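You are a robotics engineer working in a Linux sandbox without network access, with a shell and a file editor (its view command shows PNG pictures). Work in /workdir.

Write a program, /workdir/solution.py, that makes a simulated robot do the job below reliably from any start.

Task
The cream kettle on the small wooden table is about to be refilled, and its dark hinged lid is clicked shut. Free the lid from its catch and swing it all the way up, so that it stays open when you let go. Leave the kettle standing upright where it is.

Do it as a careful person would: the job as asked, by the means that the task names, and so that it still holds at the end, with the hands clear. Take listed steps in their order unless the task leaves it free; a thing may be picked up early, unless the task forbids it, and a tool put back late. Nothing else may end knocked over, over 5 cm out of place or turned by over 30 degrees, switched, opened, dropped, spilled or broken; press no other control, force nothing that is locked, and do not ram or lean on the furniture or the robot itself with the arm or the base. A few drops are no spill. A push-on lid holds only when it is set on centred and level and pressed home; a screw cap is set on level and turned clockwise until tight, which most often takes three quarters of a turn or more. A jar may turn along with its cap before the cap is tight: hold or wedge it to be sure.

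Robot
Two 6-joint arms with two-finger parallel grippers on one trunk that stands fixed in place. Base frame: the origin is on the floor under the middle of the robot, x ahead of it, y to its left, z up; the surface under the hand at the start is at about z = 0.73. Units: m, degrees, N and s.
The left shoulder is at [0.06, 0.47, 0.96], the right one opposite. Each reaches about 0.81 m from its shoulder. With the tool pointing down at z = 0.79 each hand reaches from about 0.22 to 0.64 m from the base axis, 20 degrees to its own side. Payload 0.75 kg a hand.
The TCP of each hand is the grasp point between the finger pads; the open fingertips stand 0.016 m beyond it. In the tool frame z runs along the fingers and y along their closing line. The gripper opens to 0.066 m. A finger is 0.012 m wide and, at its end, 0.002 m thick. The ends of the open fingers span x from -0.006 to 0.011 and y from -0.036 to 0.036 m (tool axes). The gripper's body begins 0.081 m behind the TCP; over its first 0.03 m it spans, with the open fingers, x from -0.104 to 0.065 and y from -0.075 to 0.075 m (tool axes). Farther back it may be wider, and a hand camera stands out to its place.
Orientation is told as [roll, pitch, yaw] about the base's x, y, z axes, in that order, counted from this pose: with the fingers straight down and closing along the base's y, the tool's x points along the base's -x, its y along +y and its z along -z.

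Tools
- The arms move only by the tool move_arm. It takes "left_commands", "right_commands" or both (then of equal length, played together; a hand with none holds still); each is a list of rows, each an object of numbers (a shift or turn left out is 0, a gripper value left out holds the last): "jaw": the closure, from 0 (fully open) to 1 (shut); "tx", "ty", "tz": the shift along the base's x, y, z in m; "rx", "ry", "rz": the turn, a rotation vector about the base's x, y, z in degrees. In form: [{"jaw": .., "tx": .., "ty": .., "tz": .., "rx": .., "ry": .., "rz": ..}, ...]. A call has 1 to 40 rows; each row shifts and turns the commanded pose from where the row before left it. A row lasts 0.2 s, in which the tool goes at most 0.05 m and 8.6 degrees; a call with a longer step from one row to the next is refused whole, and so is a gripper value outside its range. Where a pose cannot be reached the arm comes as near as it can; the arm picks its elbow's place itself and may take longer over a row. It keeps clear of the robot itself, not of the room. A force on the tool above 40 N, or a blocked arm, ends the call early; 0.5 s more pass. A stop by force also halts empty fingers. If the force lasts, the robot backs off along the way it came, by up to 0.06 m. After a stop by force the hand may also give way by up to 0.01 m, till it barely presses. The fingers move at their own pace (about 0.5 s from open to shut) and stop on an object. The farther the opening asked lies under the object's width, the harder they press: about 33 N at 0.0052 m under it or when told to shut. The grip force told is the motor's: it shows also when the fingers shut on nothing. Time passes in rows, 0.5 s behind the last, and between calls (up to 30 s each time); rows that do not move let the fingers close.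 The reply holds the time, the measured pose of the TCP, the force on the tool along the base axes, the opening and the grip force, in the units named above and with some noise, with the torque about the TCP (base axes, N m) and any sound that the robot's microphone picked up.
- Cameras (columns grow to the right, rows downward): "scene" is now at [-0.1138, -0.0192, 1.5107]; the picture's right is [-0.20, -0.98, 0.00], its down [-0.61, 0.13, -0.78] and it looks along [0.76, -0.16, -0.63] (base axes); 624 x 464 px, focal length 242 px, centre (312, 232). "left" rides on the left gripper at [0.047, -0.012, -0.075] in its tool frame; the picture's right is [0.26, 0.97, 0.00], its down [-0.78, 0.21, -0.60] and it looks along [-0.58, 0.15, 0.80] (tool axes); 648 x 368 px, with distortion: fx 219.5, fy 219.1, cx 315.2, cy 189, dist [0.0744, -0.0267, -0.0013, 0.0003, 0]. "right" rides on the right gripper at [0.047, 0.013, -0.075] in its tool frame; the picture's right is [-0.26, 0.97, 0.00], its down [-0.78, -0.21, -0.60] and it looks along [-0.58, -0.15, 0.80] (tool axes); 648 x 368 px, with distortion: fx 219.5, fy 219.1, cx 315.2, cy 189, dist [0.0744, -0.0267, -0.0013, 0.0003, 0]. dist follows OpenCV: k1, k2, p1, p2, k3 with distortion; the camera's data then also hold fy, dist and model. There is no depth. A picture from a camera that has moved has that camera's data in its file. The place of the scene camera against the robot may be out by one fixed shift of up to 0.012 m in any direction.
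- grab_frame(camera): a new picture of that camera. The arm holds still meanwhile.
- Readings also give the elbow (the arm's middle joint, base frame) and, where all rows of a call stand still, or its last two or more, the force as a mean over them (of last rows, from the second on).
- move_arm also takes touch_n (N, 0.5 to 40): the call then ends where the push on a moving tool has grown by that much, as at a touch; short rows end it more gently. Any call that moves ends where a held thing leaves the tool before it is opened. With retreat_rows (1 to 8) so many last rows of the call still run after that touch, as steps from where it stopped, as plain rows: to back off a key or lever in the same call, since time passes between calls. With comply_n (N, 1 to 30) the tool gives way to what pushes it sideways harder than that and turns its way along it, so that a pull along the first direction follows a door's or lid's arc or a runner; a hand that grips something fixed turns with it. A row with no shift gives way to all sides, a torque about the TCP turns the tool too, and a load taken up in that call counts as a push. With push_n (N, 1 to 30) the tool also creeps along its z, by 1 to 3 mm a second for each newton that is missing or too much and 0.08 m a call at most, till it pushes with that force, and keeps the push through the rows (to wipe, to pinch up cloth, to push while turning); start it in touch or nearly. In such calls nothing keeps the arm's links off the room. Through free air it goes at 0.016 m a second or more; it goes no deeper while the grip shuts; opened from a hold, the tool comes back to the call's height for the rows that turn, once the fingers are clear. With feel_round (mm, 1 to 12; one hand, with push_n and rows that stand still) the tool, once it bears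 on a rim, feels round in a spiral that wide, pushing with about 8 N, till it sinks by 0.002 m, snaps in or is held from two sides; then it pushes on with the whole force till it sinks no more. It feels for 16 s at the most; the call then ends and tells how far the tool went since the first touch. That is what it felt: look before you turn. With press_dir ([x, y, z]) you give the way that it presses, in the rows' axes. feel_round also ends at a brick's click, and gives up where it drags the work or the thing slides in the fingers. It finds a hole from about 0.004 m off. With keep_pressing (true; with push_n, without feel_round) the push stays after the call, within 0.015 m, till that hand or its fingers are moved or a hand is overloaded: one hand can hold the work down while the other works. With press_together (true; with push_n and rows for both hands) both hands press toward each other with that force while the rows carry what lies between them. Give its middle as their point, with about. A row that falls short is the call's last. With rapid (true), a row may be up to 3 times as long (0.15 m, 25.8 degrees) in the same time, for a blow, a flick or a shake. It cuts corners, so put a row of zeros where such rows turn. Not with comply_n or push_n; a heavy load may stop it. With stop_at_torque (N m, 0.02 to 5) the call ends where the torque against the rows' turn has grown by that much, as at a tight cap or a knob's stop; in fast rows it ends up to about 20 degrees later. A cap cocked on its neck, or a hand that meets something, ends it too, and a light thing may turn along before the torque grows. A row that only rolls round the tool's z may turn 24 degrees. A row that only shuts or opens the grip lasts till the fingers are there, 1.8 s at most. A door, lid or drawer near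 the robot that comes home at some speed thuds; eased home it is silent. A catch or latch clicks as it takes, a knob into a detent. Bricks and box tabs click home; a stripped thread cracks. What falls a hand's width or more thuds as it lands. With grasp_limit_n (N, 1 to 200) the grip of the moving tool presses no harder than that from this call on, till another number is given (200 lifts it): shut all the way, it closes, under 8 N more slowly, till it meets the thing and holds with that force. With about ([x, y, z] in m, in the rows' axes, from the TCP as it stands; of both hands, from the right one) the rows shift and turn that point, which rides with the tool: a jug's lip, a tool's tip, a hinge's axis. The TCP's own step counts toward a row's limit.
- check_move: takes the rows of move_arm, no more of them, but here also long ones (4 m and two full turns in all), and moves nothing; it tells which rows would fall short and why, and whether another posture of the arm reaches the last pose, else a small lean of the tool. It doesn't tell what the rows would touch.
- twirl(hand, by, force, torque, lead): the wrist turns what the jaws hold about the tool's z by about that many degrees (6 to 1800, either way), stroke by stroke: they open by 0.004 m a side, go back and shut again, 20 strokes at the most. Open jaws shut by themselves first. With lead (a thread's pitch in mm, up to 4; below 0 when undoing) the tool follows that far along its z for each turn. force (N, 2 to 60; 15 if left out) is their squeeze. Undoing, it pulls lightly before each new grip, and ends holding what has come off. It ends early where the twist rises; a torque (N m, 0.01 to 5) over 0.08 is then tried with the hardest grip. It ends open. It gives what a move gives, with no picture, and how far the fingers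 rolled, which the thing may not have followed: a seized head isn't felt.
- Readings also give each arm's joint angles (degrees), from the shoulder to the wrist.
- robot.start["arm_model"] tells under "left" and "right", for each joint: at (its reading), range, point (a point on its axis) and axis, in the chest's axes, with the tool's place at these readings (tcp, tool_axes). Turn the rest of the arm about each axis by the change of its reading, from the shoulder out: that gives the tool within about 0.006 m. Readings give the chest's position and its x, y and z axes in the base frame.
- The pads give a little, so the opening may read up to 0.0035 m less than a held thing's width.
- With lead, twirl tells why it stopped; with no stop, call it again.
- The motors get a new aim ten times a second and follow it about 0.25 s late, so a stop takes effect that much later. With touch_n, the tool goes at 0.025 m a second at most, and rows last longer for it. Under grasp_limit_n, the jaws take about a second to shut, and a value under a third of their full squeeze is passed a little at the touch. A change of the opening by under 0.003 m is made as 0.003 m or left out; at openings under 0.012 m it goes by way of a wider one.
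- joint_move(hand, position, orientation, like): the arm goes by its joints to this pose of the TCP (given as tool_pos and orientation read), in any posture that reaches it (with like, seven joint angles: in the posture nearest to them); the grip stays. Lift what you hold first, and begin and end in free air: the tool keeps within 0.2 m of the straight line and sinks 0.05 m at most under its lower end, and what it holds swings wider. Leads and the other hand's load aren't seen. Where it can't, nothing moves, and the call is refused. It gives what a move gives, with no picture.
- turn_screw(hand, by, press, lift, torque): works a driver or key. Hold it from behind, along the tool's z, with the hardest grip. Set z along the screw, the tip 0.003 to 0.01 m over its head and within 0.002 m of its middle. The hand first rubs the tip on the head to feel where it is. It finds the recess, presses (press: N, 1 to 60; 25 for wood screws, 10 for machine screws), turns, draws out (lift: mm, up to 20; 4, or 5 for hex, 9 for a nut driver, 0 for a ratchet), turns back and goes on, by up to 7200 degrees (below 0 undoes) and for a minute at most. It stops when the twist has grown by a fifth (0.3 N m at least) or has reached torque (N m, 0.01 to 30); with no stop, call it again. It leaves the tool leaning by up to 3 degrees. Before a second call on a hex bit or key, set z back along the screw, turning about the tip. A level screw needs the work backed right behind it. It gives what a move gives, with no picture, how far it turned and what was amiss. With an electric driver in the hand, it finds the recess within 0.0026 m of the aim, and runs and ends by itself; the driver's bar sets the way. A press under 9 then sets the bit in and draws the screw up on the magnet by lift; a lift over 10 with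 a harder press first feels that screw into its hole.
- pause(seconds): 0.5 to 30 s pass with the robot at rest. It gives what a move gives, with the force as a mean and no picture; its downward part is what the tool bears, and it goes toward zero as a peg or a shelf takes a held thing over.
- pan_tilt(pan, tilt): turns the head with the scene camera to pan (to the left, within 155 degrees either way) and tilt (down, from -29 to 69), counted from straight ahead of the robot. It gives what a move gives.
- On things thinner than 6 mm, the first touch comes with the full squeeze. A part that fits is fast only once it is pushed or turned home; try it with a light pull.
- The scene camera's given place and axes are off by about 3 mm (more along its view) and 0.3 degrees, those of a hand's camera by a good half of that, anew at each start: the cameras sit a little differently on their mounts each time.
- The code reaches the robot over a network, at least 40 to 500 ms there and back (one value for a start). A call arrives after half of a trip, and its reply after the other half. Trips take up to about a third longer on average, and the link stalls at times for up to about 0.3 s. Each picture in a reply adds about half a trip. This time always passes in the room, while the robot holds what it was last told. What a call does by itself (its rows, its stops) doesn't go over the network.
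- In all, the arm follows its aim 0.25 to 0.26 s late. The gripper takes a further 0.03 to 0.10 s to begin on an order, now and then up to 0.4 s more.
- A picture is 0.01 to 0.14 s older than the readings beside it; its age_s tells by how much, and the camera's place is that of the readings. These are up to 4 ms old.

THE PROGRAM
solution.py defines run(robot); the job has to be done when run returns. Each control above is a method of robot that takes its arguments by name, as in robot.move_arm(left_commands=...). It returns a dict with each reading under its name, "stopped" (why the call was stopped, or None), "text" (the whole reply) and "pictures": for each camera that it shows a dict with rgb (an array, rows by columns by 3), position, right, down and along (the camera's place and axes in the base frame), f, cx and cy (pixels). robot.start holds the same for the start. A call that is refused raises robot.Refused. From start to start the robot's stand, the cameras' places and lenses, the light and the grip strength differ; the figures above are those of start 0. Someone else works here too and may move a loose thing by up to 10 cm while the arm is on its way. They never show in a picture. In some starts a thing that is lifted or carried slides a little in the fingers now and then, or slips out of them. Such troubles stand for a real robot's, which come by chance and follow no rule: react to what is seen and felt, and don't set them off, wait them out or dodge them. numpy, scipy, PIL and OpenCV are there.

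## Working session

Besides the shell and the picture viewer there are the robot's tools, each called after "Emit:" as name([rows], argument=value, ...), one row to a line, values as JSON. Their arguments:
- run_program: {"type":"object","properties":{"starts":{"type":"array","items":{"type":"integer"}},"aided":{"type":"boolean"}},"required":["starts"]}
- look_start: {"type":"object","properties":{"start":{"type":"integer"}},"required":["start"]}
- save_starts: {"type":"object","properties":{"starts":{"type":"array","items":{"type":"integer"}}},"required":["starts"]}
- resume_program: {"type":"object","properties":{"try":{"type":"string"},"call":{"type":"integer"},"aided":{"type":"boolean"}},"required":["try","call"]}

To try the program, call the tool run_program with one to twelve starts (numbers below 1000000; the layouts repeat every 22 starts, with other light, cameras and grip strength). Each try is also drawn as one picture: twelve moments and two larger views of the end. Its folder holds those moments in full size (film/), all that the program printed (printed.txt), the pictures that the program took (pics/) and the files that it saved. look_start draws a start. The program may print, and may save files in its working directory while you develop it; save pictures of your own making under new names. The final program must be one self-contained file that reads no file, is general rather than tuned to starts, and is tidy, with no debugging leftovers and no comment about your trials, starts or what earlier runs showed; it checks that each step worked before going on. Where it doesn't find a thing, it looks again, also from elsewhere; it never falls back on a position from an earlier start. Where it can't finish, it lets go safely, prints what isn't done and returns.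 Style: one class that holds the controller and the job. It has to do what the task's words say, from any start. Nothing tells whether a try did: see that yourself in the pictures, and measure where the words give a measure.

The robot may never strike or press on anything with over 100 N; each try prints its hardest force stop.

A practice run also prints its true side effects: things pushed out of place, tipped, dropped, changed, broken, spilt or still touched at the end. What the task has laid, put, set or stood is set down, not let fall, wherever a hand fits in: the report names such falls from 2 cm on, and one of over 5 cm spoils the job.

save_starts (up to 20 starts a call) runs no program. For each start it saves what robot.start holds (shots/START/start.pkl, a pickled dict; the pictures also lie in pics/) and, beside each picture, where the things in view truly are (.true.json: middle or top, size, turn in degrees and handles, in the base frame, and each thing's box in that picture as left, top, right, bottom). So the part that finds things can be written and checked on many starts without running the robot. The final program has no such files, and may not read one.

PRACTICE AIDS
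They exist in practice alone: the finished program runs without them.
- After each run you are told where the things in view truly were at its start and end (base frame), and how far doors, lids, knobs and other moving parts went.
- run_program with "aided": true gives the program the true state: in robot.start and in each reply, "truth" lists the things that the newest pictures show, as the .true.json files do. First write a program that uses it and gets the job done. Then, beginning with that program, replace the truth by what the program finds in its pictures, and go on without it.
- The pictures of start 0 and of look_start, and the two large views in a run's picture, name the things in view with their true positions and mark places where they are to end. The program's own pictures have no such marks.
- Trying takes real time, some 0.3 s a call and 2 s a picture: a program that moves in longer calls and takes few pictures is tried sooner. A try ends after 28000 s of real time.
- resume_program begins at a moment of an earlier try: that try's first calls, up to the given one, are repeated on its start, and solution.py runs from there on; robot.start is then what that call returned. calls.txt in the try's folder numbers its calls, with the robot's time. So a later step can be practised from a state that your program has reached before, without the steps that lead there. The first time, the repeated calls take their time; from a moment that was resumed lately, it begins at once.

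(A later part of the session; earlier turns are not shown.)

```bash
cd /workdir; sed "s/\['stops so far.*//" runs/010_start6/printed.txt | cut -c1-260 | head -100 | cut -c1-175; head -2 runs/010_start6/printed.txt
```

```text
{'stopped': None, 'text': 'right hand would fall short: row 2 (row 2: joint 5 at its end (1 is at the shoulder); short by 0.286 m and 0.0 degrees; no clear posture reaches the
{'stopped': None, 'text': 'every row is in reach', 'every row is in reach': '', 'truth': [{'name': 'kettle lid', 'centre': [0.389, -0.032, 0.929], 'handles': [[0.389, -0.048, 
-- let_go
  1 l t4 [ 320.9  247.5 1126.8] lead [-0.9  2.5  3.2] F [ 10 -10   6] w 0.066  | lid -0.0 k [0.389, -0.004, 0.828] 90.0 0  
  2 r t8 [ 323.2 -244.9 1126.4] lead [-3.2 -5.1  3.6] F [12 11  8] w 0.066  | lid -0.0 k [0.389, -0.004, 0.828] 90.0 0  
  3 SEE scene [392.7 -34.8 726.6] [88.7  0.9 -0.   0.  -0. ] q 0.89 err [ 5.1 -0.8 -3.4]
-- hover_over_spout
  4 r t13 [ 390.2  -79.  1063.4] lead [ 1.6  4.2 -1.8] F [-14 -15  -7] w 0.066  | lid -0.0 k [0.389, -0.004, 0.828] 90.0 0  
  5 SEE hand [386.  -32.  736.8] [88.7 -0.  -6.2 -4.7  3.1] q 0.86 err [-1.6  2.   6.8]
  6 r t18 [ 382.  -117.6 1002.6] lead [ 2.1  0.6 -5.8] F [0 2 6] w 0.033  | lid -0.0 k [0.389, -0.004, 0.828] 90.0 0  
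-- grip_knob
  7 l t21 [ 391.2   32.9 1024.8] lead [ 2.9 -5.8 -0.5] F [-6  7  0] w 0.066  | lid -0.0 k [0.389, -0.004, 0.828] 90.0 0  
  8 SEE hand [382.6 -33.1 716.2] [88.7  0.  -2.1  3.6 -0.2] q 0.98 err [ -5.    0.9 -13.8]
  9 l t24 [382.3 -10.  974.1] lead [ 3.7 -5.8  0.4] F [-11  13  -1] w 0.066  | lid -0.0 k [0.389, -0.004, 0.828] 90.0 0  
 10 SEE hand [384.2 -38.3 720.4] [88.7 -0.  -3.8  4.   0.1] q 0.94 err [-3.4 -4.3 -9.6]
 11 l t27 [385.5 -33.8 961.1] lead [ 2.5 -4.9  0.7] F [-12  14  -2] w 0.066  | lid -0.0 k [0.389, -0.004, 0.828] 90.0 0  
 12 SEE hand [386.6 -37.5 720.6] [88.7 -0.  -3.8  3.9  1.6] q 0.91 err [-0.9 -3.5 -9.4]
 13 l t29 [386.3 -39.6 953.7] lead [ 2.8 -5.2  1. ] F [-12  13   0] w 0.066  | lid -0.0 k [0.389, -0.004, 0.828] 90.0 0  
 14 l t31 [386.7 -45.1 948. ] lead [ 2.5 -6.3  0.6] F [-9 11  1] w 0.066  | lid -0.0 k [0.389, -0.004, 0.828] 90.0 0  
 15 l t34 [385.3 -46.7 948.3] lead [ 3.9 -4.7  0.3] F [-7  9  2] w 0.0228  | lid -0.0 k [0.389, -0.004, 0.828] 90.0 0  
UNMOVED [-0.  -0.4  0.5] 0.84
-- hold_down
 18 r t36 [ 383.8 -102.1  978.2] lead [ 3.6  5.5 -2. ] F [-11  -8   2] w 0.033  | lid -0.0 k [0.389, -0.004, 0.828] 90.0 0  
 19 r t37 [384.5 -98.  968. ] lead [ 3.6  5.5 -1.2] F [-10  -8   4] w 0.033  | lid -0.0 k [0.389, -0.004, 0.828] 90.0 0  
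 20 r t39 [386.1 -96.9 961.6] lead [ 2.   4.4 -3. ] F [-5 -4  5] w 0.033  | lid -0.0 k [0.389, -0.004, 0.828] 90.0 0  
 21 r t40 [387.3 -96.3 961.1] lead [ 0.8  3.8 -7.5] F [-5 -4  7] w 0.033  | lid -0.0 k [0.389, -0.004, 0.828] 90.0 0  
 22 r t42 [388.  -95.4 960.7] lead [  0.1   2.9 -12.1] F [-6 -3 10] w 0.033  | lid -0.0 k [0.389, -0.004, 0.828] 90.0 0  
 23 r t43 [389.  -94.8 960.4] lead [ -0.9   2.3 -16.8] F [-2 -2 13] w 0.033  | lid -0.0 k [0.389, -0.004, 0.828] 90.0 0  
 24 r t45 [389.8 -94.4 959.9] lead [ -1.7   1.9 -21.3] F [-7 -4 16] w 0.033  | lid -0.0 k [0.389, -0.004, 0.828] 90.0 0  
-- free_catch
 26 l t46 [385.5 -46.7 948.2] lead [ 3.7 -3.9  5.4] F [-5  6  0] w 0.0228  | lid -0.0 k [0.389, -0.004, 0.828] 90.0 0  
 27 l t48 [385.3 -46.5 948.3] lead [ 3.9 -3.4 10.3] F [-6  4 -6] w 0.0228  | lid -0.0 k [0.389, -0.004, 0.828] 90.0 0  
 28 l t49 [385.2 -45.4 948.6] lead [ 4.1 -3.7 15. ] F [-10   8  -9] w 0.0228  | lid -0.0 k [0.389, -0.004, 0.828] 90.0 0  
 29 l t51 [384.8 -44.8 949. ] lead [ 4.5 -3.6 19.6] F [ -7   4 -10] w 0.0228  | lid -0.0 k [0.389, -0.003, 0.828] 90.0 1  
 30 l t52 [384.4 -43.3 949.6] lead [ 4.9 -4.3 24. ] F [ -5   3 -12] w 0.0228  | lid -0.0 k [0.389, -0.003, 0.829] 90.0 1  
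 31 l t54 [384.6 -42.2 950.1] lead [ 4.7 -4.7 28.5] F [ -6   5 -15] w 0.0228  | lid -0.0 k [0.389, -0.002, 0.829] 90.0 1  
 32 l t55 [384.4 -40.8 950.6] lead [ 4.9 -5.3 33. ] F [ -8   7 -17] w 0.0228  | lid -0.0 k [0.388, -0.002, 0.829] 90.0 2  
 33 l t57 [383.8 -40.2 951.2] lead [ 5.5 -5.2 37.4] F [ -6   3 -17] w 0.0228  | lid -0.0 k [0.388, -0.001, 0.829] 90.0 2  
 34 l t58 [383.7 -38.9 951.5] lead [ 5.7 -5.7 42.1] F [ -4   2 -19] w 0.0228  | lid -0.0 k [0.388, -0.001, 0.829] 90.0 2  
 35 l t60 [383.7 -37.3 952.3] lead [ 5.7 -6.6 46.3] F [ -5   4 -21] w 0.0228  | lid -0.0 k [0.388, 0.0, 0.83] 90.0 2  
-- swing_open
 36 l t63 [381.  -31.8 951.6] lead [ 5.7 -0.5 32.4] F [ 18 -25  -9] w 0.0228  | lid -0.0 k [0.388, 0.003, 0.83] 92.0 3  
 37 l t64 [379.8 -27.3 951.4] lead [ 7.2  6.7 43.7] F [-7  7 -3] w 0.0228  | lid 0.0 k [0.387, 0.008, 0.83] 92.0 3 stopped in row 3 (right hand): the force on the tool passed 
Starting again: the left arm stopped: stopped in row 3 (right hand): the force on the tool passed its limit at 40 N (the readings are from after the stop); the commanded pose 
-- let_go
 38 l t66 [379.8 -26.9 951.7] lead [ 0.  -0.4  5.7] F [-11  10  -7] w 0.0228  | lid 0.1 k [0.387, 0.008, 0.83] 92.0 3  
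 39 l t68 [380.4 -27.8 953.4] lead [-0.6  0.5  4. ] F [-4  6 -4] w 0.0469  | lid 0.0 k [0.388, 0.006, 0.829] 91.0 2  
 40 l t71 [ 387.7   27.5 1014.6] lead [-3.5  5.4  7.3] F [ 13 -13  -1] w 0.0469  | lid 0.0 k [0.388, 0.006, 0.829] 91.0 2  
 41 r t73 [ 392.2  -94.9 1017.2] lead [-4.1  2.4 -6.5] F [ 1  0 -9] w 0.033  | lid -0.0 k [0.388, 0.002, 0.828] 91.0 0  
 42 r t76 [ 391.9 -150.2 1039.6] lead [ -6.7  -0.5 -14.4] F [14  8 -4] w 0.033  | lid -0.0 k [0.388, 0.002, 0.828] 91.0 0  
 43 l t80 [ 325.7  244.3 1130.5] lead [-5.7  5.7 -0.5] F [ 1 -3 -7] w 0.0657  | lid -0.0 k [0.388, 0.002, 0.828] 91.0 0  
 44 r t84 [ 322.3 -252.6 1156.9] lead [ -2.3   2.6 -26.9] F [-11  -9 -12] w 0.066  | lid -0.0 k [0.388, 0.002, 0.828] 91.0 0  
 45 SEE scene [391.7 -29.1 726.1] [89.8  1.3 -0.   0.  -0. ] q 0.89 err [ 5.  -1.1 -3.9]
-- hover_over_spout
 46 r t90 [ 394.7  -73.2 1083.9] lead [ -3.1   4.1 -22.8] F [-15 -16 -10] w 0.066  | lid -0.0 k [0.388, 0.002, 0.828] 91.0 0  
 47 SEE hand [384.9 -26.3 738.2] [89.8 -0.  -6.1 -4.7  2.7] q 0.86 err [-1.9  1.7  8.2]
 48 r t94 [ 388.1 -111.4 1025.6] lead [ -3.6   0.1 -27.4] F [1 1 6] w 0.033  | lid -0.0 k [0.388, 0.002, 0.828] 91.0 0  
-- grip_knob
 49 l t98 [ 393.2   32.9 1029.5] lead [-1.2 -0.  -5.7] F [-12  11  -2] w 0.0657  | lid -0.0 k [0.388, 0.002, 0.828] 91.0 0  
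 50 SEE hand [383.3 -26.  716.7] [89.8 -0.  -1.8  3.7  1.2] q 0.99 err [ -3.5   2.  -13.3]
 51 l t101 [384.9  -5.  980.9] lead [ -2.7   2.  -11.2] F [ 3 -1  6] w 0.0657  | lid -0.0 k [0.388, 0.002, 0.828] 91.0 0  
 52 SEE hand [382.9 -31.9 720.5] [89.8 -0.  -3.7  3.9  0.8] q 0.94 err [-3.9 -3.9 -9.5]
 53 l t103 [381.5 -24.3 956.2] lead [-1.3 -0.2 -5.9] F [-11  14   0] w 0.0657  | lid -0.0 k [0.388, 0.002, 0.828] 91.0 0  
 54 SEE hand [384.2 -31.2 720.8] [89.8 -0.  -2.9  3.9  0.5] q 0.86 err [-2.6 -3.2 -9.2]
 55 l t106 [384.7 -32.5 954.1] lead [-1.8 -1.3 -5.9] F [-11  13   1] w 0.0657  | lid -0.0 k [0.388, 0.002, 0.828] 91.0 0  
 56 l t107 [382.5 -40.  948.4] lead [-0.2 -1.3 -6.6] F [-10  14   0] w 0.0657  | lid -0.0 k [0.388, 0.002, 0.828] 91.0 0  
 57 l t110 [383.1 -41.  948.8] lead [-0.8 -0.3 -7. ] F [-12  12   0] w 0.0228  | lid -0.0 k [0.388, 0.002, 0.828] 91.0 0  
UNMOVED [-0.1  0.1  0. ] 0.83
-- hold_down
 60 r t112 [385.7 -92.7 985.2] lead [ -3.2   1.8 -30. ] F [2 0 5] w 0.033  | lid -0.0 k [0.388, 0.002, 0.828] 91.0 0  
 61 r t114 [386.6 -91.9 969. ] lead [ -5.2   1.5 -28.9] F [2 1 6] w 0.033  | lid -0.0 k [0.388, 0.002, 0.828] 91.0 0  
 62 r t115 [384.  -91.9 960.9] lead [ -4.6   1.1 -28.6] F [2 0 6] w 0.033  | lid -0.0 k [0.388, 0.002, 0.828] 91.0 0  
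 63 r t117 [384.1 -91.6 959.1] lead [ -4.7   0.8 -31.8] F [2 0 7] w 0.033  | lid -0.0 k [0.388, 0.002, 0.828] 91.0 0  
 64 r t118 [384.5 -91.2 958.6] lead [ -5.1   0.4 -36.3] F [ 0  0 11] w 0.033  | lid -0.0 k [0.388, 0.002, 0.828] 91.0 0  
 65 r t120 [385.5 -90.8 958. ] lead [ -6.1  -0.  -40.7] F [ 1 -1 14] w 0.033  | lid -0.0 k [0.388, 0.002, 0.828] 91.0 0  
 66 r t121 [386.2 -91.1 957.6] lead [ -6.8   0.3 -45.3] F [ 0  1 16] w 0.033  | lid -0.0 k [0.388, 0.002, 0.828] 91.0 0  
 67 r t123 [386.9 -91.  956.8] lead [ -7.5   0.2 -49.5] F [-3 -1 19] w 0.033  | lid -0.0 k [0.388, 0.002, 0.828] 91.0 0  
-- free_catch
 69 l t124 [383.3 -40.9 948.7] lead [-0.9  0.4 -1.9] F [-9 11 -4] w 0.0228  | lid -0.0 k [0.388, 0.002, 0.828] 91.0 0  
 70 l t126 [383.1 -40.6 948.8] lead [-0.7  0.8  3. ] F [-7  6 -7] w 0.0228  | lid -0.0 k [0.388, 0.003, 0.828] 91.0 0  
 71 l t127 [382.8 -39.8 948.9] lead [-0.4  0.8  7.9] F [-6  4 -8] w 0.0228  | lid -0.0 k [0.388, 0.003, 0.828] 91.0 0  
 72 l t129 [382.3 -39.2 949.4] lead [ 0.1  0.9 12.4] F [ -4   2 -10] w 0.0228  | lid -0.0 k [0.387, 0.003, 0.828] 91.0 0  
 73 l t130 [381.9 -38.1 949.8] lead [ 0.5  0.6 17. ] F [ -2   1 -12] w 0.0228  | lid -0.0 k [0.387, 0.003, 0.828] 91.0 1  
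 74 l t132 [381.3 -37.1 950.6] lead [ 1.1  0.3 21.2] F [ -4   2 -15] w 0.0228  | lid -0.0 k [0.387, 0.004, 0.829] 91.0 1  
 75 l t133 [381.5 -35.8 950.9] lead [ 0.9 -0.2 25.9] F [ -4   3 -17] w 0.0228  | lid -0.0 k [0.387, 0.004, 0.829] 91.0 1  
 76 l t135 [381.  -34.7 951.5] lead [ 1.4 -0.6 30.3] F [ -6   3 -18] w 0.0228  | lid -0.0 k [0.386, 0.005, 0.829] 91.0 2  
 77 l t136 [380.8 -33.6 951.8] lead [ 1.6 -0.9 35. ] F [ -4   1 -20] w 0.0228  | lid -0.0 k [0.386, 0.005, 0.829] 91.0 2  
 78 l t138 [380.5 -32.2 952.6] lead [ 1.9 -1.6 39.2] F [ -7   5 -23] w 0.0228  | lid -0.0 k [0.386, 0.006, 0.83] 91.0 2  
 79 l t139 [380.6 -31.1 952.9] lead [ 1.8 -1.9 43.9] F [ -5   4 -24] w 0.0228  | lid -0.0 k [0.386, 0.007, 0.83] 91.0 3  
-- swing_open
 80 l t142 [380.4 -32.  950.6] lead [ 3.8  6.2 33.7] F [ 19 -28 -14] w 0.0228  | lid -0.0 k [0.388, 0.007, 0.829] 92.0 2  
 81 l t143 [378.9 -28.7 952.1] lead [ 5.4 14.7 43.4] F [-10  10  -3] w 0.0228  | lid 0.0 k [0.387, 0.008, 0.83] 92.0 3 stopped in row 3 (left hand): the force on the tool pass
Starting again: the left arm stopped: stopped in row 3 (left hand): the force on the tool passed its limit at 40 N (the readings are from after the stop); the commanded pose i
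-- let_go
 82 l t145 [378.9 -28.5 952.2] lead [ 0.  -0.2  5.9] F [-7  7 -4] w 0.0228  | lid 0.0 k [0.387, 0.008, 0.83] 92.0 3  
 83 l t147 [379.3 -29.  954.8] lead [-0.4  0.3  3.3] F [-5  5 -2] w 0.0455  | lid -0.0 k [0.388, 0.005, 0.828] 92.0 0  
 84 l t150 [ 381.3   27.3 1011.5] lead [-2.3  5.7  9.5] F [ 13 -13  -2] w 0.0455  | lid -0.0 k [0.388, 0.005, 0.828] 92.0 0  
 85 r t153 [ 390.9  -90.2 1050.8] lead [-11.5  -0.6 -37.9] F [  1  -1 -10] w 0.033  | lid -0.0 k [0.388, 0.005, 0.828] 92.0 0  
 86 r t156 [ 391.5 -146.3 1073.4] lead [-13.6  -2.7 -46. ] F [14  8 -3] w 0.033  | lid -0.0 k [0.388, 0.005, 0.828] 92.0 0  
 87 l t160 [ 325.1  243.2 1129.3] lead [-5.1  6.8  0.7] F [ 1 -1 -6] w 0.0657  | lid -0.0 k [0.388, 0.005, 0.828] 92.0 0  
{'stopped': None, 'text': 'right hand would fall short: row 2 (row 2: joint 5 at its end (1 is at the shoulder); short by 0.286 m and 0.0 degrees; no clear posture reaches the last pose from here)', 'right hand would fall short': 'row 2 (row 2: joint 5 at its end (1 is at the shoulder); short by 0.286 m and 0.0 degrees; no clear posture reaches the last pose from here)', 'truth': [{'name': 'kettle lid', 'centre': [0.389, -0.032, 0.929], 'handles': [[0.389, -0.048, 0.952]], 'moves': 'turns', 'axis': [-1.0, 0.0, 0.0], 'pivot': [0.389, 0.027, 0.929], 'now': -0.0, 'shut_open': [0.0, 82.0]}, {'name': 'kettle', 'centre': [0.389, -0.004, 0.828], 'size': [0.219, 0.156, 0.196], 'yaw': 90.0, 'tilt': 0, 'foot_top_z': [0.73, 0.926], 'handles': [[0.389, 0.09, 0.843]]}], 'pictures': {}}
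{'stopped': None, 'text': 'every row is in reach', 'every row is in reach': '', 'truth': [{'name': 'kettle lid', 'centre': [0.389, -0.032, 0.929], 'handles': [[0.389, -0.048, 0.952]], 'moves': 'turns', 'axis': [-1.0, 0.0, 0.0], 'pivot': [0.389, 0.027, 0.929], 'now': -0.0, 'shut_open': [0.0, 82.0]}, {'name': 'kettle', 'centre': [0.389, -0.004, 0.828], 'size': [0.219, 0.156, 0.196], 'yaw': 90.0, 'tilt': 0, 'foot_top_z': [0.73, 0.926], 'handles': [[0.389, 0.09, 0.843]]}], 'pictures': {}}
```

```bash
cd /workdir; for s in 3 7 8; do echo == $s; sed -n '/grip_knob/,/swing_open/p' runs/010_start$s/printed.txt | cut -c1-130; done; grep UNMOVED runs/010*/printed.txt
```

```text
== 3
-- grip_knob
  7 l t20 [ 383.9   24.  1029.4] lead [ 4.5 -4.9  0.7] F [-11  12  -2] w 0.066  | lid -0.0 k [0.389, -0.004, 0.828] 90.0 0  
  8 SEE hand [385.3 -35.3 730.2] [89.5  0.   0.3  2.5  0.1] q 0.99 err [-3.2 -1.3  0.2]
  9 l t23 [388.6 -12.4 989.3] lead [ 1.3 -4.8  0.4] F [-12  12   0] w 0.066  | lid -0.0 k [0.389, -0.004, 0.828] 90.0 0  
 10 SEE hand [385.2 -37.6 731.6] [89.5  0.  -0.7  2.5 -0.3] q 0.95 err [-3.3 -3.6  1.6]
 11 l t24 [385.1 -32.2 972.7] lead [ 1.4 -4.8  0.3] F [-11  13   0] w 0.066  | lid -0.0 k [0.389, -0.004, 0.828] 90.0 0  
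 12 SEE hand [386.1 -37.4 731.9] [89.5  0.  -0.7  2.3  0.6] q 0.92 err [-2.3 -3.4  1.9]
 13 l t26 [387.1 -39.  965.9] lead [ 0.5 -5.5 -0.4] F [-14  14  -1] w 0.066  | lid -0.0 k [0.389, -0.004, 0.828] 90.0 0  
 14 l t28 [385.  -44.9 958.3] lead [ 1.5 -6.7  0.2] F [-10  13   0] w 0.066  | lid -0.0 k [0.389, -0.004, 0.828] 90.0 0  
 15 l t30 [387.  -45.5 958.2] lead [-0.5 -6.1  0.3] F [-11  14   1] w 0.0227  | lid -0.0 k [0.389, -0.004, 0.828] 90.0 0  
UNMOVED [-0.1  0.4  0.3] 0.85
-- hold_down
 18 r t32 [382.2 -98.2 971. ] lead [ 3.6  3.8 -1.1] F [-9 -8  3] w 0.033  | lid -0.0 k [0.389, -0.004, 0.828] 90.0 0  
 19 r t33 [385.5 -96.2 963.3] lead [ 2.7  4.1 -1.3] F [-10  -7   3] w 0.033  | lid -0.0 k [0.389, -0.004, 0.828] 90.0 0  
 20 r t34 [386.9 -94.7 956.8] lead [ 0.4  2.9 -3.9] F [ 0 -2  5] w 0.033  | lid -0.0 k [0.389, -0.004, 0.828] 90.0 0  
 21 r t36 [387.3 -94.2 952.6] lead [-0.   2.4 -4.7] F [2 1 5] w 0.033  | lid -0.0 k [0.389, -0.004, 0.828] 90.0 0  
 22 r t37 [387.3 -94.5 947.7] lead [-0.   2.7 -4.8] F [3 2 6] w 0.033  | lid -0.0 k [0.389, -0.004, 0.828] 90.0 0  
 23 r t38 [387.1 -94.3 942.8] lead [ 0.2  2.5 -4.9] F [2 0 5] w 0.033  | lid -0.0 k [0.389, -0.004, 0.828] 90.0 0  
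 24 r t40 [388.  -95.1 939.7] lead [-0.7  3.3 -6.8] F [2 0 7] w 0.033  | lid -0.0 k [0.389, -0.004, 0.828] 90.0 0  
 25 r t41 [389.3 -94.9 939.5] lead [ -2.    3.1 -11.6] F [ 0 -4 11] w 0.0333  | lid -0.0 k [0.389, -0.004, 0.828] 90.0 0  
 26 r t43 [389.5 -94.9 939.3] lead [ -2.2   3.1 -16.4] F [-2 -8 16] w 0.0333  | lid -0.0 k [0.389, -0.004, 0.828] 90.0 0  
 27 r t44 [389.7 -94.9 939.1] lead [ -2.4   3.1 -21.2] F [ -5 -12  20] w 0.0333  | lid -0.0 k [0.389, -0.004, 0.828] 90.0 0  
 28 r t45 [389.9 -94.8 938.9] lead [ -2.6   3.  -26. ] F [ -7 -14  22] w 0.0333  | lid -0.0 k [0.389, -0.004, 0.828] 90.0 0  
-- free_catch
 30 l t47 [387.4 -45.2 958.1] lead [-0.9 -5.7  5.4] F [-8 12 -2] w 0.0227  | lid -0.0 k [0.389, -0.004, 0.828] 90.0 0  
 31 l t48 [387.6 -44.9 958.4] lead [-1.1 -5.2 10.1] F [-8  7 -6] w 0.0227  | lid 0.1 k [0.39, -0.003, 0.828] 90.0 0  
 32 l t50 [387.8 -44.  958.8] lead [-1.3 -5.4 14.7] F [-7  7 -9] w 0.0227  | lid 0.1 k [0.39, -0.003, 0.828] 90.0 0  
 33 l t51 [387.2 -43.5 959.4] lead [-0.7 -5.1 19.1] F [ -6   6 -11] w 0.0227  | lid 0.2 k [0.389, -0.003, 0.828] 91.0 0  
 34 l t52 [387.1 -42.3 959.8] lead [-0.6 -5.6 23.7] F [ -8   8 -13] w 0.0227  | lid 0.3 k [0.389, -0.002, 0.828] 91.0 1  
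 35 l t54 [386.5 -41.5 960.5] lead [ 0.  -5.6 28. ] F [ -8   7 -15] w 0.0227  | lid 0.5 k [0.389, -0.001, 0.829] 92.0 1  
 36 l t55 [385.9 -40.6 961.3] lead [ 0.7 -5.8 32.2] F [ -5   3 -16] w 0.0227  | lid 0.6 k [0.388, -0.001, 0.829] 92.0 1  
 37 l t56 [385.8 -39.7 961.9] lead [ 0.8 -5.9 36.6] F [ -4   3 -18] w 0.0225  | lid 0.9 k [0.388, 0.0, 0.829] 92.0 1  
 38 l t58 [390.3 -38.  970.1] lead [-3.7 -6.9 33.4] F [  2   0 -11] w 0.0227  | lid 8.8 k [0.39, 0.0, 0.828] 93.0 0  
-- swing_open
== 7
-- grip_knob
  7 l t22 [ 340.1   75.9 1025.3] lead [-2.7 -1.5 -2.7] F [2 0 6] w 0.0661  | lid -0.0 k [0.339, 0.046, 0.828] 90.0 0  
  8 SEE hand [339.3  13.9 728.4] [89.2  0.   0.5 -0.  -0.3] q 0.98 err [ 1.2 -2.1 -1.6]
  9 l t25 [334.7  40.  983.5] lead [ 2.3 -4.6  1. ] F [-8 10  0] w 0.0661  | lid -0.0 k [0.339, 0.046, 0.828] 90.0 0  
 10 SEE hand [339.3  11.1 729.4] [89.2  0.  -0.6 -0.4  0. ] q 0.92 err [ 1.1 -4.9 -0.6]
 11 l t27 [340.   16.2 969. ] lead [ 1.6 -4.3  2.5] F [-8  9  0] w 0.0661  | lid -0.0 k [0.339, 0.046, 0.828] 90.0 0  
 12 SEE hand [338.5  10.8 729.3] [89.2  0.  -0.9 -0.2  0.6] q 0.85 err [ 0.3 -5.2 -0.7]
 13 l t30 [337.8   8.3 962.7] lead [ 2.2 -4.1  2.5] F [-7 10  0] w 0.0661  | lid -0.0 k [0.339, 0.046, 0.828] 90.0 0  
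 14 l t31 [339.1   3.8 956.5] lead [ 1.5 -5.8  2.2] F [-8 11  0] w 0.0661  | lid -0.0 k [0.339, 0.046, 0.828] 90.0 0  
 15 l t34 [338.7   3.4 956.5] lead [ 1.9 -5.4  2.2] F [-11  13   1] w 0.0227  | lid -0.0 k [0.339, 0.046, 0.828] 90.0 0  
UNMOVED [ 0.1 -0.2  0.3] 0.79
-- hold_down
 18 r t37 [344.4 -60.7 964.2] lead [ 5.2  6.7 -4. ] F [-9 -9  2] w 0.033  | lid -0.0 k [0.339, 0.046, 0.828] 90.0 0  
 19 r t38 [347.4 -58.3 953.8] lead [ 4.7  6.9 -2.3] F [-11  -9   4] w 0.033  | lid -0.0 k [0.339, 0.046, 0.828] 90.0 0  
 20 r t39 [349.2 -57.1 947.6] lead [ 2.4  5.9 -3.4] F [-9 -6  4] w 0.033  | lid -0.0 k [0.339, 0.046, 0.828] 90.0 0  
 21 r t41 [349.3 -55.9 944.4] lead [ 2.3  4.7 -5.2] F [-5 -5  5] w 0.033  | lid -0.0 k [0.339, 0.046, 0.828] 90.0 0  
 22 r t42 [350.3 -55.5 940.9] lead [ 1.3  4.3 -6.7] F [-3 -2  5] w 0.033  | lid -0.0 k [0.339, 0.046, 0.828] 90.0 0  
 23 r t44 [351.3 -55.  937.1] lead [ 0.3  3.8 -7.9] F [2 1 7] w 0.0328  | lid -0.0 k [0.339, 0.046, 0.828] 90.0 0  
 24 r t46 [351.8 -55.  934. ] lead [-0.2  3.8 -9.8] F [4 2 6] w 0.0328  | lid -0.0 k [0.339, 0.046, 0.828] 90.0 0  
 25 r t47 [352.6 -56.  928.9] lead [-1.   4.8 -9.7] F [ 2 -2  8] w 0.033  | lid -0.0 k [0.34, 0.046, 0.828] 90.0 0  
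 26 r t49 [353.  -56.4 924.2] lead [ -1.4   5.2 -10. ] F [ 2 -3 10] w 0.033  | lid -0.0 k [0.34, 0.046, 0.828] 90.0 0  
 27 r t50 [353.4 -56.2 924.2] lead [ -1.8   5.  -15. ] F [ -2 -11  15] w 0.0336  | lid -0.0 k [0.34, 0.046, 0.828] 90.0 0  
 28 r t52 [353.5 -56.1 924.2] lead [ -1.9   4.9 -20. ] F [ -3 -13  19] w 0.0339  | lid -0.0 k [0.34, 0.046, 0.828] 90.0 0  
 29 r t53 [353.6 -55.8 924.3] lead [ -2.    4.6 -25.1] F [ -9 -18  22] w 0.0342  | lid -0.0 k [0.34, 0.046, 0.828] 90.0 0  
-- free_catch
 31 l t55 [339.2   3.8 956.4] lead [ 1.4 -5.1  7.3] F [-4  6 -2] w 0.0227  | lid -0.0 k [0.34, 0.046, 0.828] 90.0 0  
 32 l t57 [339.5   4.5 956.5] lead [ 1.1 -5.  12.2] F [-3  3 -4] w 0.0227  | lid 0.0 k [0.34, 0.047, 0.828] 90.0 0  
 33 l t58 [339.5   5.  956.6] lead [ 1.1 -4.8 17.1] F [-4  2 -9] w 0.0227  | lid 0.1 k [0.34, 0.048, 0.828] 90.0 0  
 34 l t60 [339.5   6.1 956.8] lead [ 1.1 -5.1 21.9] F [ -6   3 -14] w 0.0227  | lid 0.1 k [0.34, 0.049, 0.828] 91.0 0  
 35 l t62 [339.    7.3 957.3] lead [ 1.6 -5.6 26.4] F [ -8   5 -17] w 0.0227  | lid 0.2 k [0.34, 0.05, 0.828] 91.0 0  
 36 l t63 [338.6   8.  957.7] lead [ 2.  -5.5 31. ] F [ -4   1 -19] w 0.0227  | lid 0.2 k [0.339, 0.051, 0.828] 91.0 0  
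 37 l t65 [339.9   9.  963.1] lead [ 0.8 -5.8 30.6] F [ -1   3 -13] w 0.0227  | lid 4.6 k [0.34, 0.051, 0.828] 91.0 0  
-- swing_open
== 8
-- grip_knob
  7 l t24 [ 333.6   23.8 1032. ] lead [ 1.  -4.5 -5.2] F [1 0 5] w 0.0659  | lid -0.0 k [0.339, -0.004, 0.828] 90.0 0  
  8 SEE hand [335.7 -30.3 717.5] [89.4 -0.  -2.9 -4.7 -0.2] q 0.99 err [ -2.7   3.7 -12.5]
  9 l t28 [333.   -5.1 970.3] lead [ 3.9 -6.6  0.8] F [-7 10  0] w 0.0659  | lid -0.0 k [0.339, -0.004, 0.828] 90.0 0  
 10 SEE hand [333.9 -33.7 719.8] [89.3  0.  -4.3 -4.6  0.3] q 0.91 err [ -4.4   0.3 -10.2]
 11 l t30 [335.5 -28.8 962. ] lead [ 2.4 -6.1 -0.3] F [-11  14  -2] w 0.0659  | lid -0.0 k [0.339, -0.004, 0.828] 90.0 0  
 12 SEE hand [333.9 -33.  719.9] [89.3 -0.  -4.6 -4.5  0.9] q 0.85 err [ -4.4   1.  -10.1]
 13 l t34 [332.9 -34.5 952.7] lead [ 3.3 -7.   0.3] F [-10  14   0] w 0.0659  | lid -0.0 k [0.339, -0.004, 0.828] 90.0 0  
 14 l t35 [333.9 -41.8 946.8] lead [ 3.2 -6.9  0.4] F [-10  15   0] w 0.0659  | lid -0.0 k [0.339, -0.004, 0.828] 90.0 0  
 15 l t38 [334.  -41.9 946.5] lead [ 3.1 -6.8  0.7] F [-10  14   0] w 0.0229  | lid -0.0 k [0.339, -0.004, 0.828] 90.0 0  
UNMOVED [-0.1  0.2  0.4] 0.84
-- hold_down
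 18 r t41 [335.2 -97.7 968.4] lead [ 4.6  5.1 -1.5] F [-10  -9   2] w 0.0329  | lid -0.0 k [0.339, -0.004, 0.828] 90.0 0  
 19 r t43 [336.8 -95.6 959.4] lead [ 5.1  5.5 -1.3] F [-10 -10   2] w 0.0329  | lid -0.0 k [0.339, -0.004, 0.828] 90.0 0  
 20 r t45 [338.4 -94.  952.8] lead [ 3.9  4.3 -3.4] F [-6 -6  4] w 0.0329  | lid -0.0 k [0.339, -0.004, 0.828] 90.0 0  
 21 r t46 [339.5 -93.6 948.6] lead [ 2.8  3.9 -4.2] F [-3 -3  4] w 0.0329  | lid -0.0 k [0.339, -0.004, 0.828] 90.0 0  
 22 r t48 [340.3 -93.1 943.9] lead [ 2.   3.4 -4.5] F [ 0 -1  4] w 0.0329  | lid -0.0 k [0.339, -0.004, 0.828] 90.0 0  
 23 r t50 [340.9 -92.9 939.4] lead [ 1.4  3.2 -5. ] F [-1  0  5] w 0.0329  | lid -0.0 k [0.339, -0.004, 0.828] 90.0 0  
 24 r t52 [341.4 -92.4 935. ] lead [ 0.9  2.7 -5.6] F [2 2 5] w 0.0329  | lid -0.0 k [0.339, -0.004, 0.828] 90.0 0  
 25 r t53 [342.  -92.2 932.6] lead [ 0.3  2.5 -8.2] F [2 2 7] w 0.0329  | lid -0.0 k [0.339, -0.004, 0.828] 90.0 0  
 26 r t55 [342.1 -91.5 932.2] lead [  0.2   1.8 -12.8] F [ 0  0 11] w 0.0326  | lid -0.0 k [0.339, -0.004, 0.828] 90.0 0  
 27 r t57 [342.3 -91.5 931.8] lead [  0.    1.8 -17.4] F [ 0 -3 16] w 0.0322  | lid -0.0 k [0.339, -0.004, 0.828] 90.0 0  
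 28 r t59 [342.4 -91.2 931.4] lead [ -0.1   1.5 -22. ] F [-3 -6 19] w 0.0318  | lid -0.0 k [0.339, -0.004, 0.828] 90.0 0  
-- free_catch
 30 l t61 [334.5 -42.1 946.4] lead [ 2.6 -5.8  5.8] F [-6  7 -3] w 0.0229  | lid -0.0 k [0.339, -0.004, 0.828] 90.0 0  
 31 l t63 [335.  -41.5 946.4] lead [ 2.1 -5.7 10.8] F [-7  8 -8] w 0.0229  | lid 0.0 k [0.339, -0.004, 0.828] 90.0 0  
 32 l t64 [334.9 -40.3 947.1] lead [ 2.2 -6.1 15.1] F [ -8   8 -11] w 0.0229  | lid 0.1 k [0.339, -0.003, 0.828] 90.0 0  
 33 l t66 [335.  -39.3 947.6] lead [ 2.1 -6.4 19.6] F [ -7   7 -13] w 0.0229  | lid 0.1 k [0.339, -0.003, 0.828] 90.0 1  
 34 l t68 [335.2 -38.5 947.9] lead [ 1.9 -6.4 24.3] F [ -8   7 -17] w 0.0229  | lid 0.2 k [0.339, -0.003, 0.828] 90.0 1  
 35 l t70 [335.4 -37.4 948.5] lead [ 1.7 -6.8 28.7] F [ -4   3 -17] w 0.0229  | lid 0.4 k [0.339, -0.002, 0.829] 90.0 1  
 36 l t72 [335.1 -36.5 948.9] lead [ 2.1 -6.9 33.3] F [ -3   2 -19] w 0.0226  | lid 0.6 k [0.339, -0.002, 0.829] 90.0 1  
 37 l t73 [334.9 -35.8 949.8] lead [ 2.3 -6.9 37.4] F [ -4   2 -21] w 0.0226  | lid 0.8 k [0.339, -0.001, 0.829] 90.0 1  
 38 l t75 [336.4 -35.  952.4] lead [ 0.8 -6.9 39.8] F [  1  -3 -19] w 0.0226  | lid 3.2 k [0.339, -0.002, 0.829] 90.0 1  
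-- swing_open
runs/010_start3/printed.txt:UNMOVED [-0.1  0.4  0.3] 0.85
runs/010_start4/printed.txt:UNMOVED [-0.2 -0.1  0.7] 0.81
runs/010_start5/printed.txt:UNMOVED [ 0.1 -1.3 -0.1] 0.84
runs/010_start6/printed.txt:UNMOVED [-0.  -0.4  0.5] 0.84
runs/010_start6/printed.txt:UNMOVED [-0.1  0.1  0. ] 0.83
runs/010_start6/printed.txt:UNMOVED [-0.1 -0.1  0. ] 0.86
runs/010_start7/printed.txt:UNMOVED [ 0.1 -0.2  0.3] 0.79
runs/010_start8/printed.txt:UNMOVED [-0.1  0.2  0.4] 0.84
```

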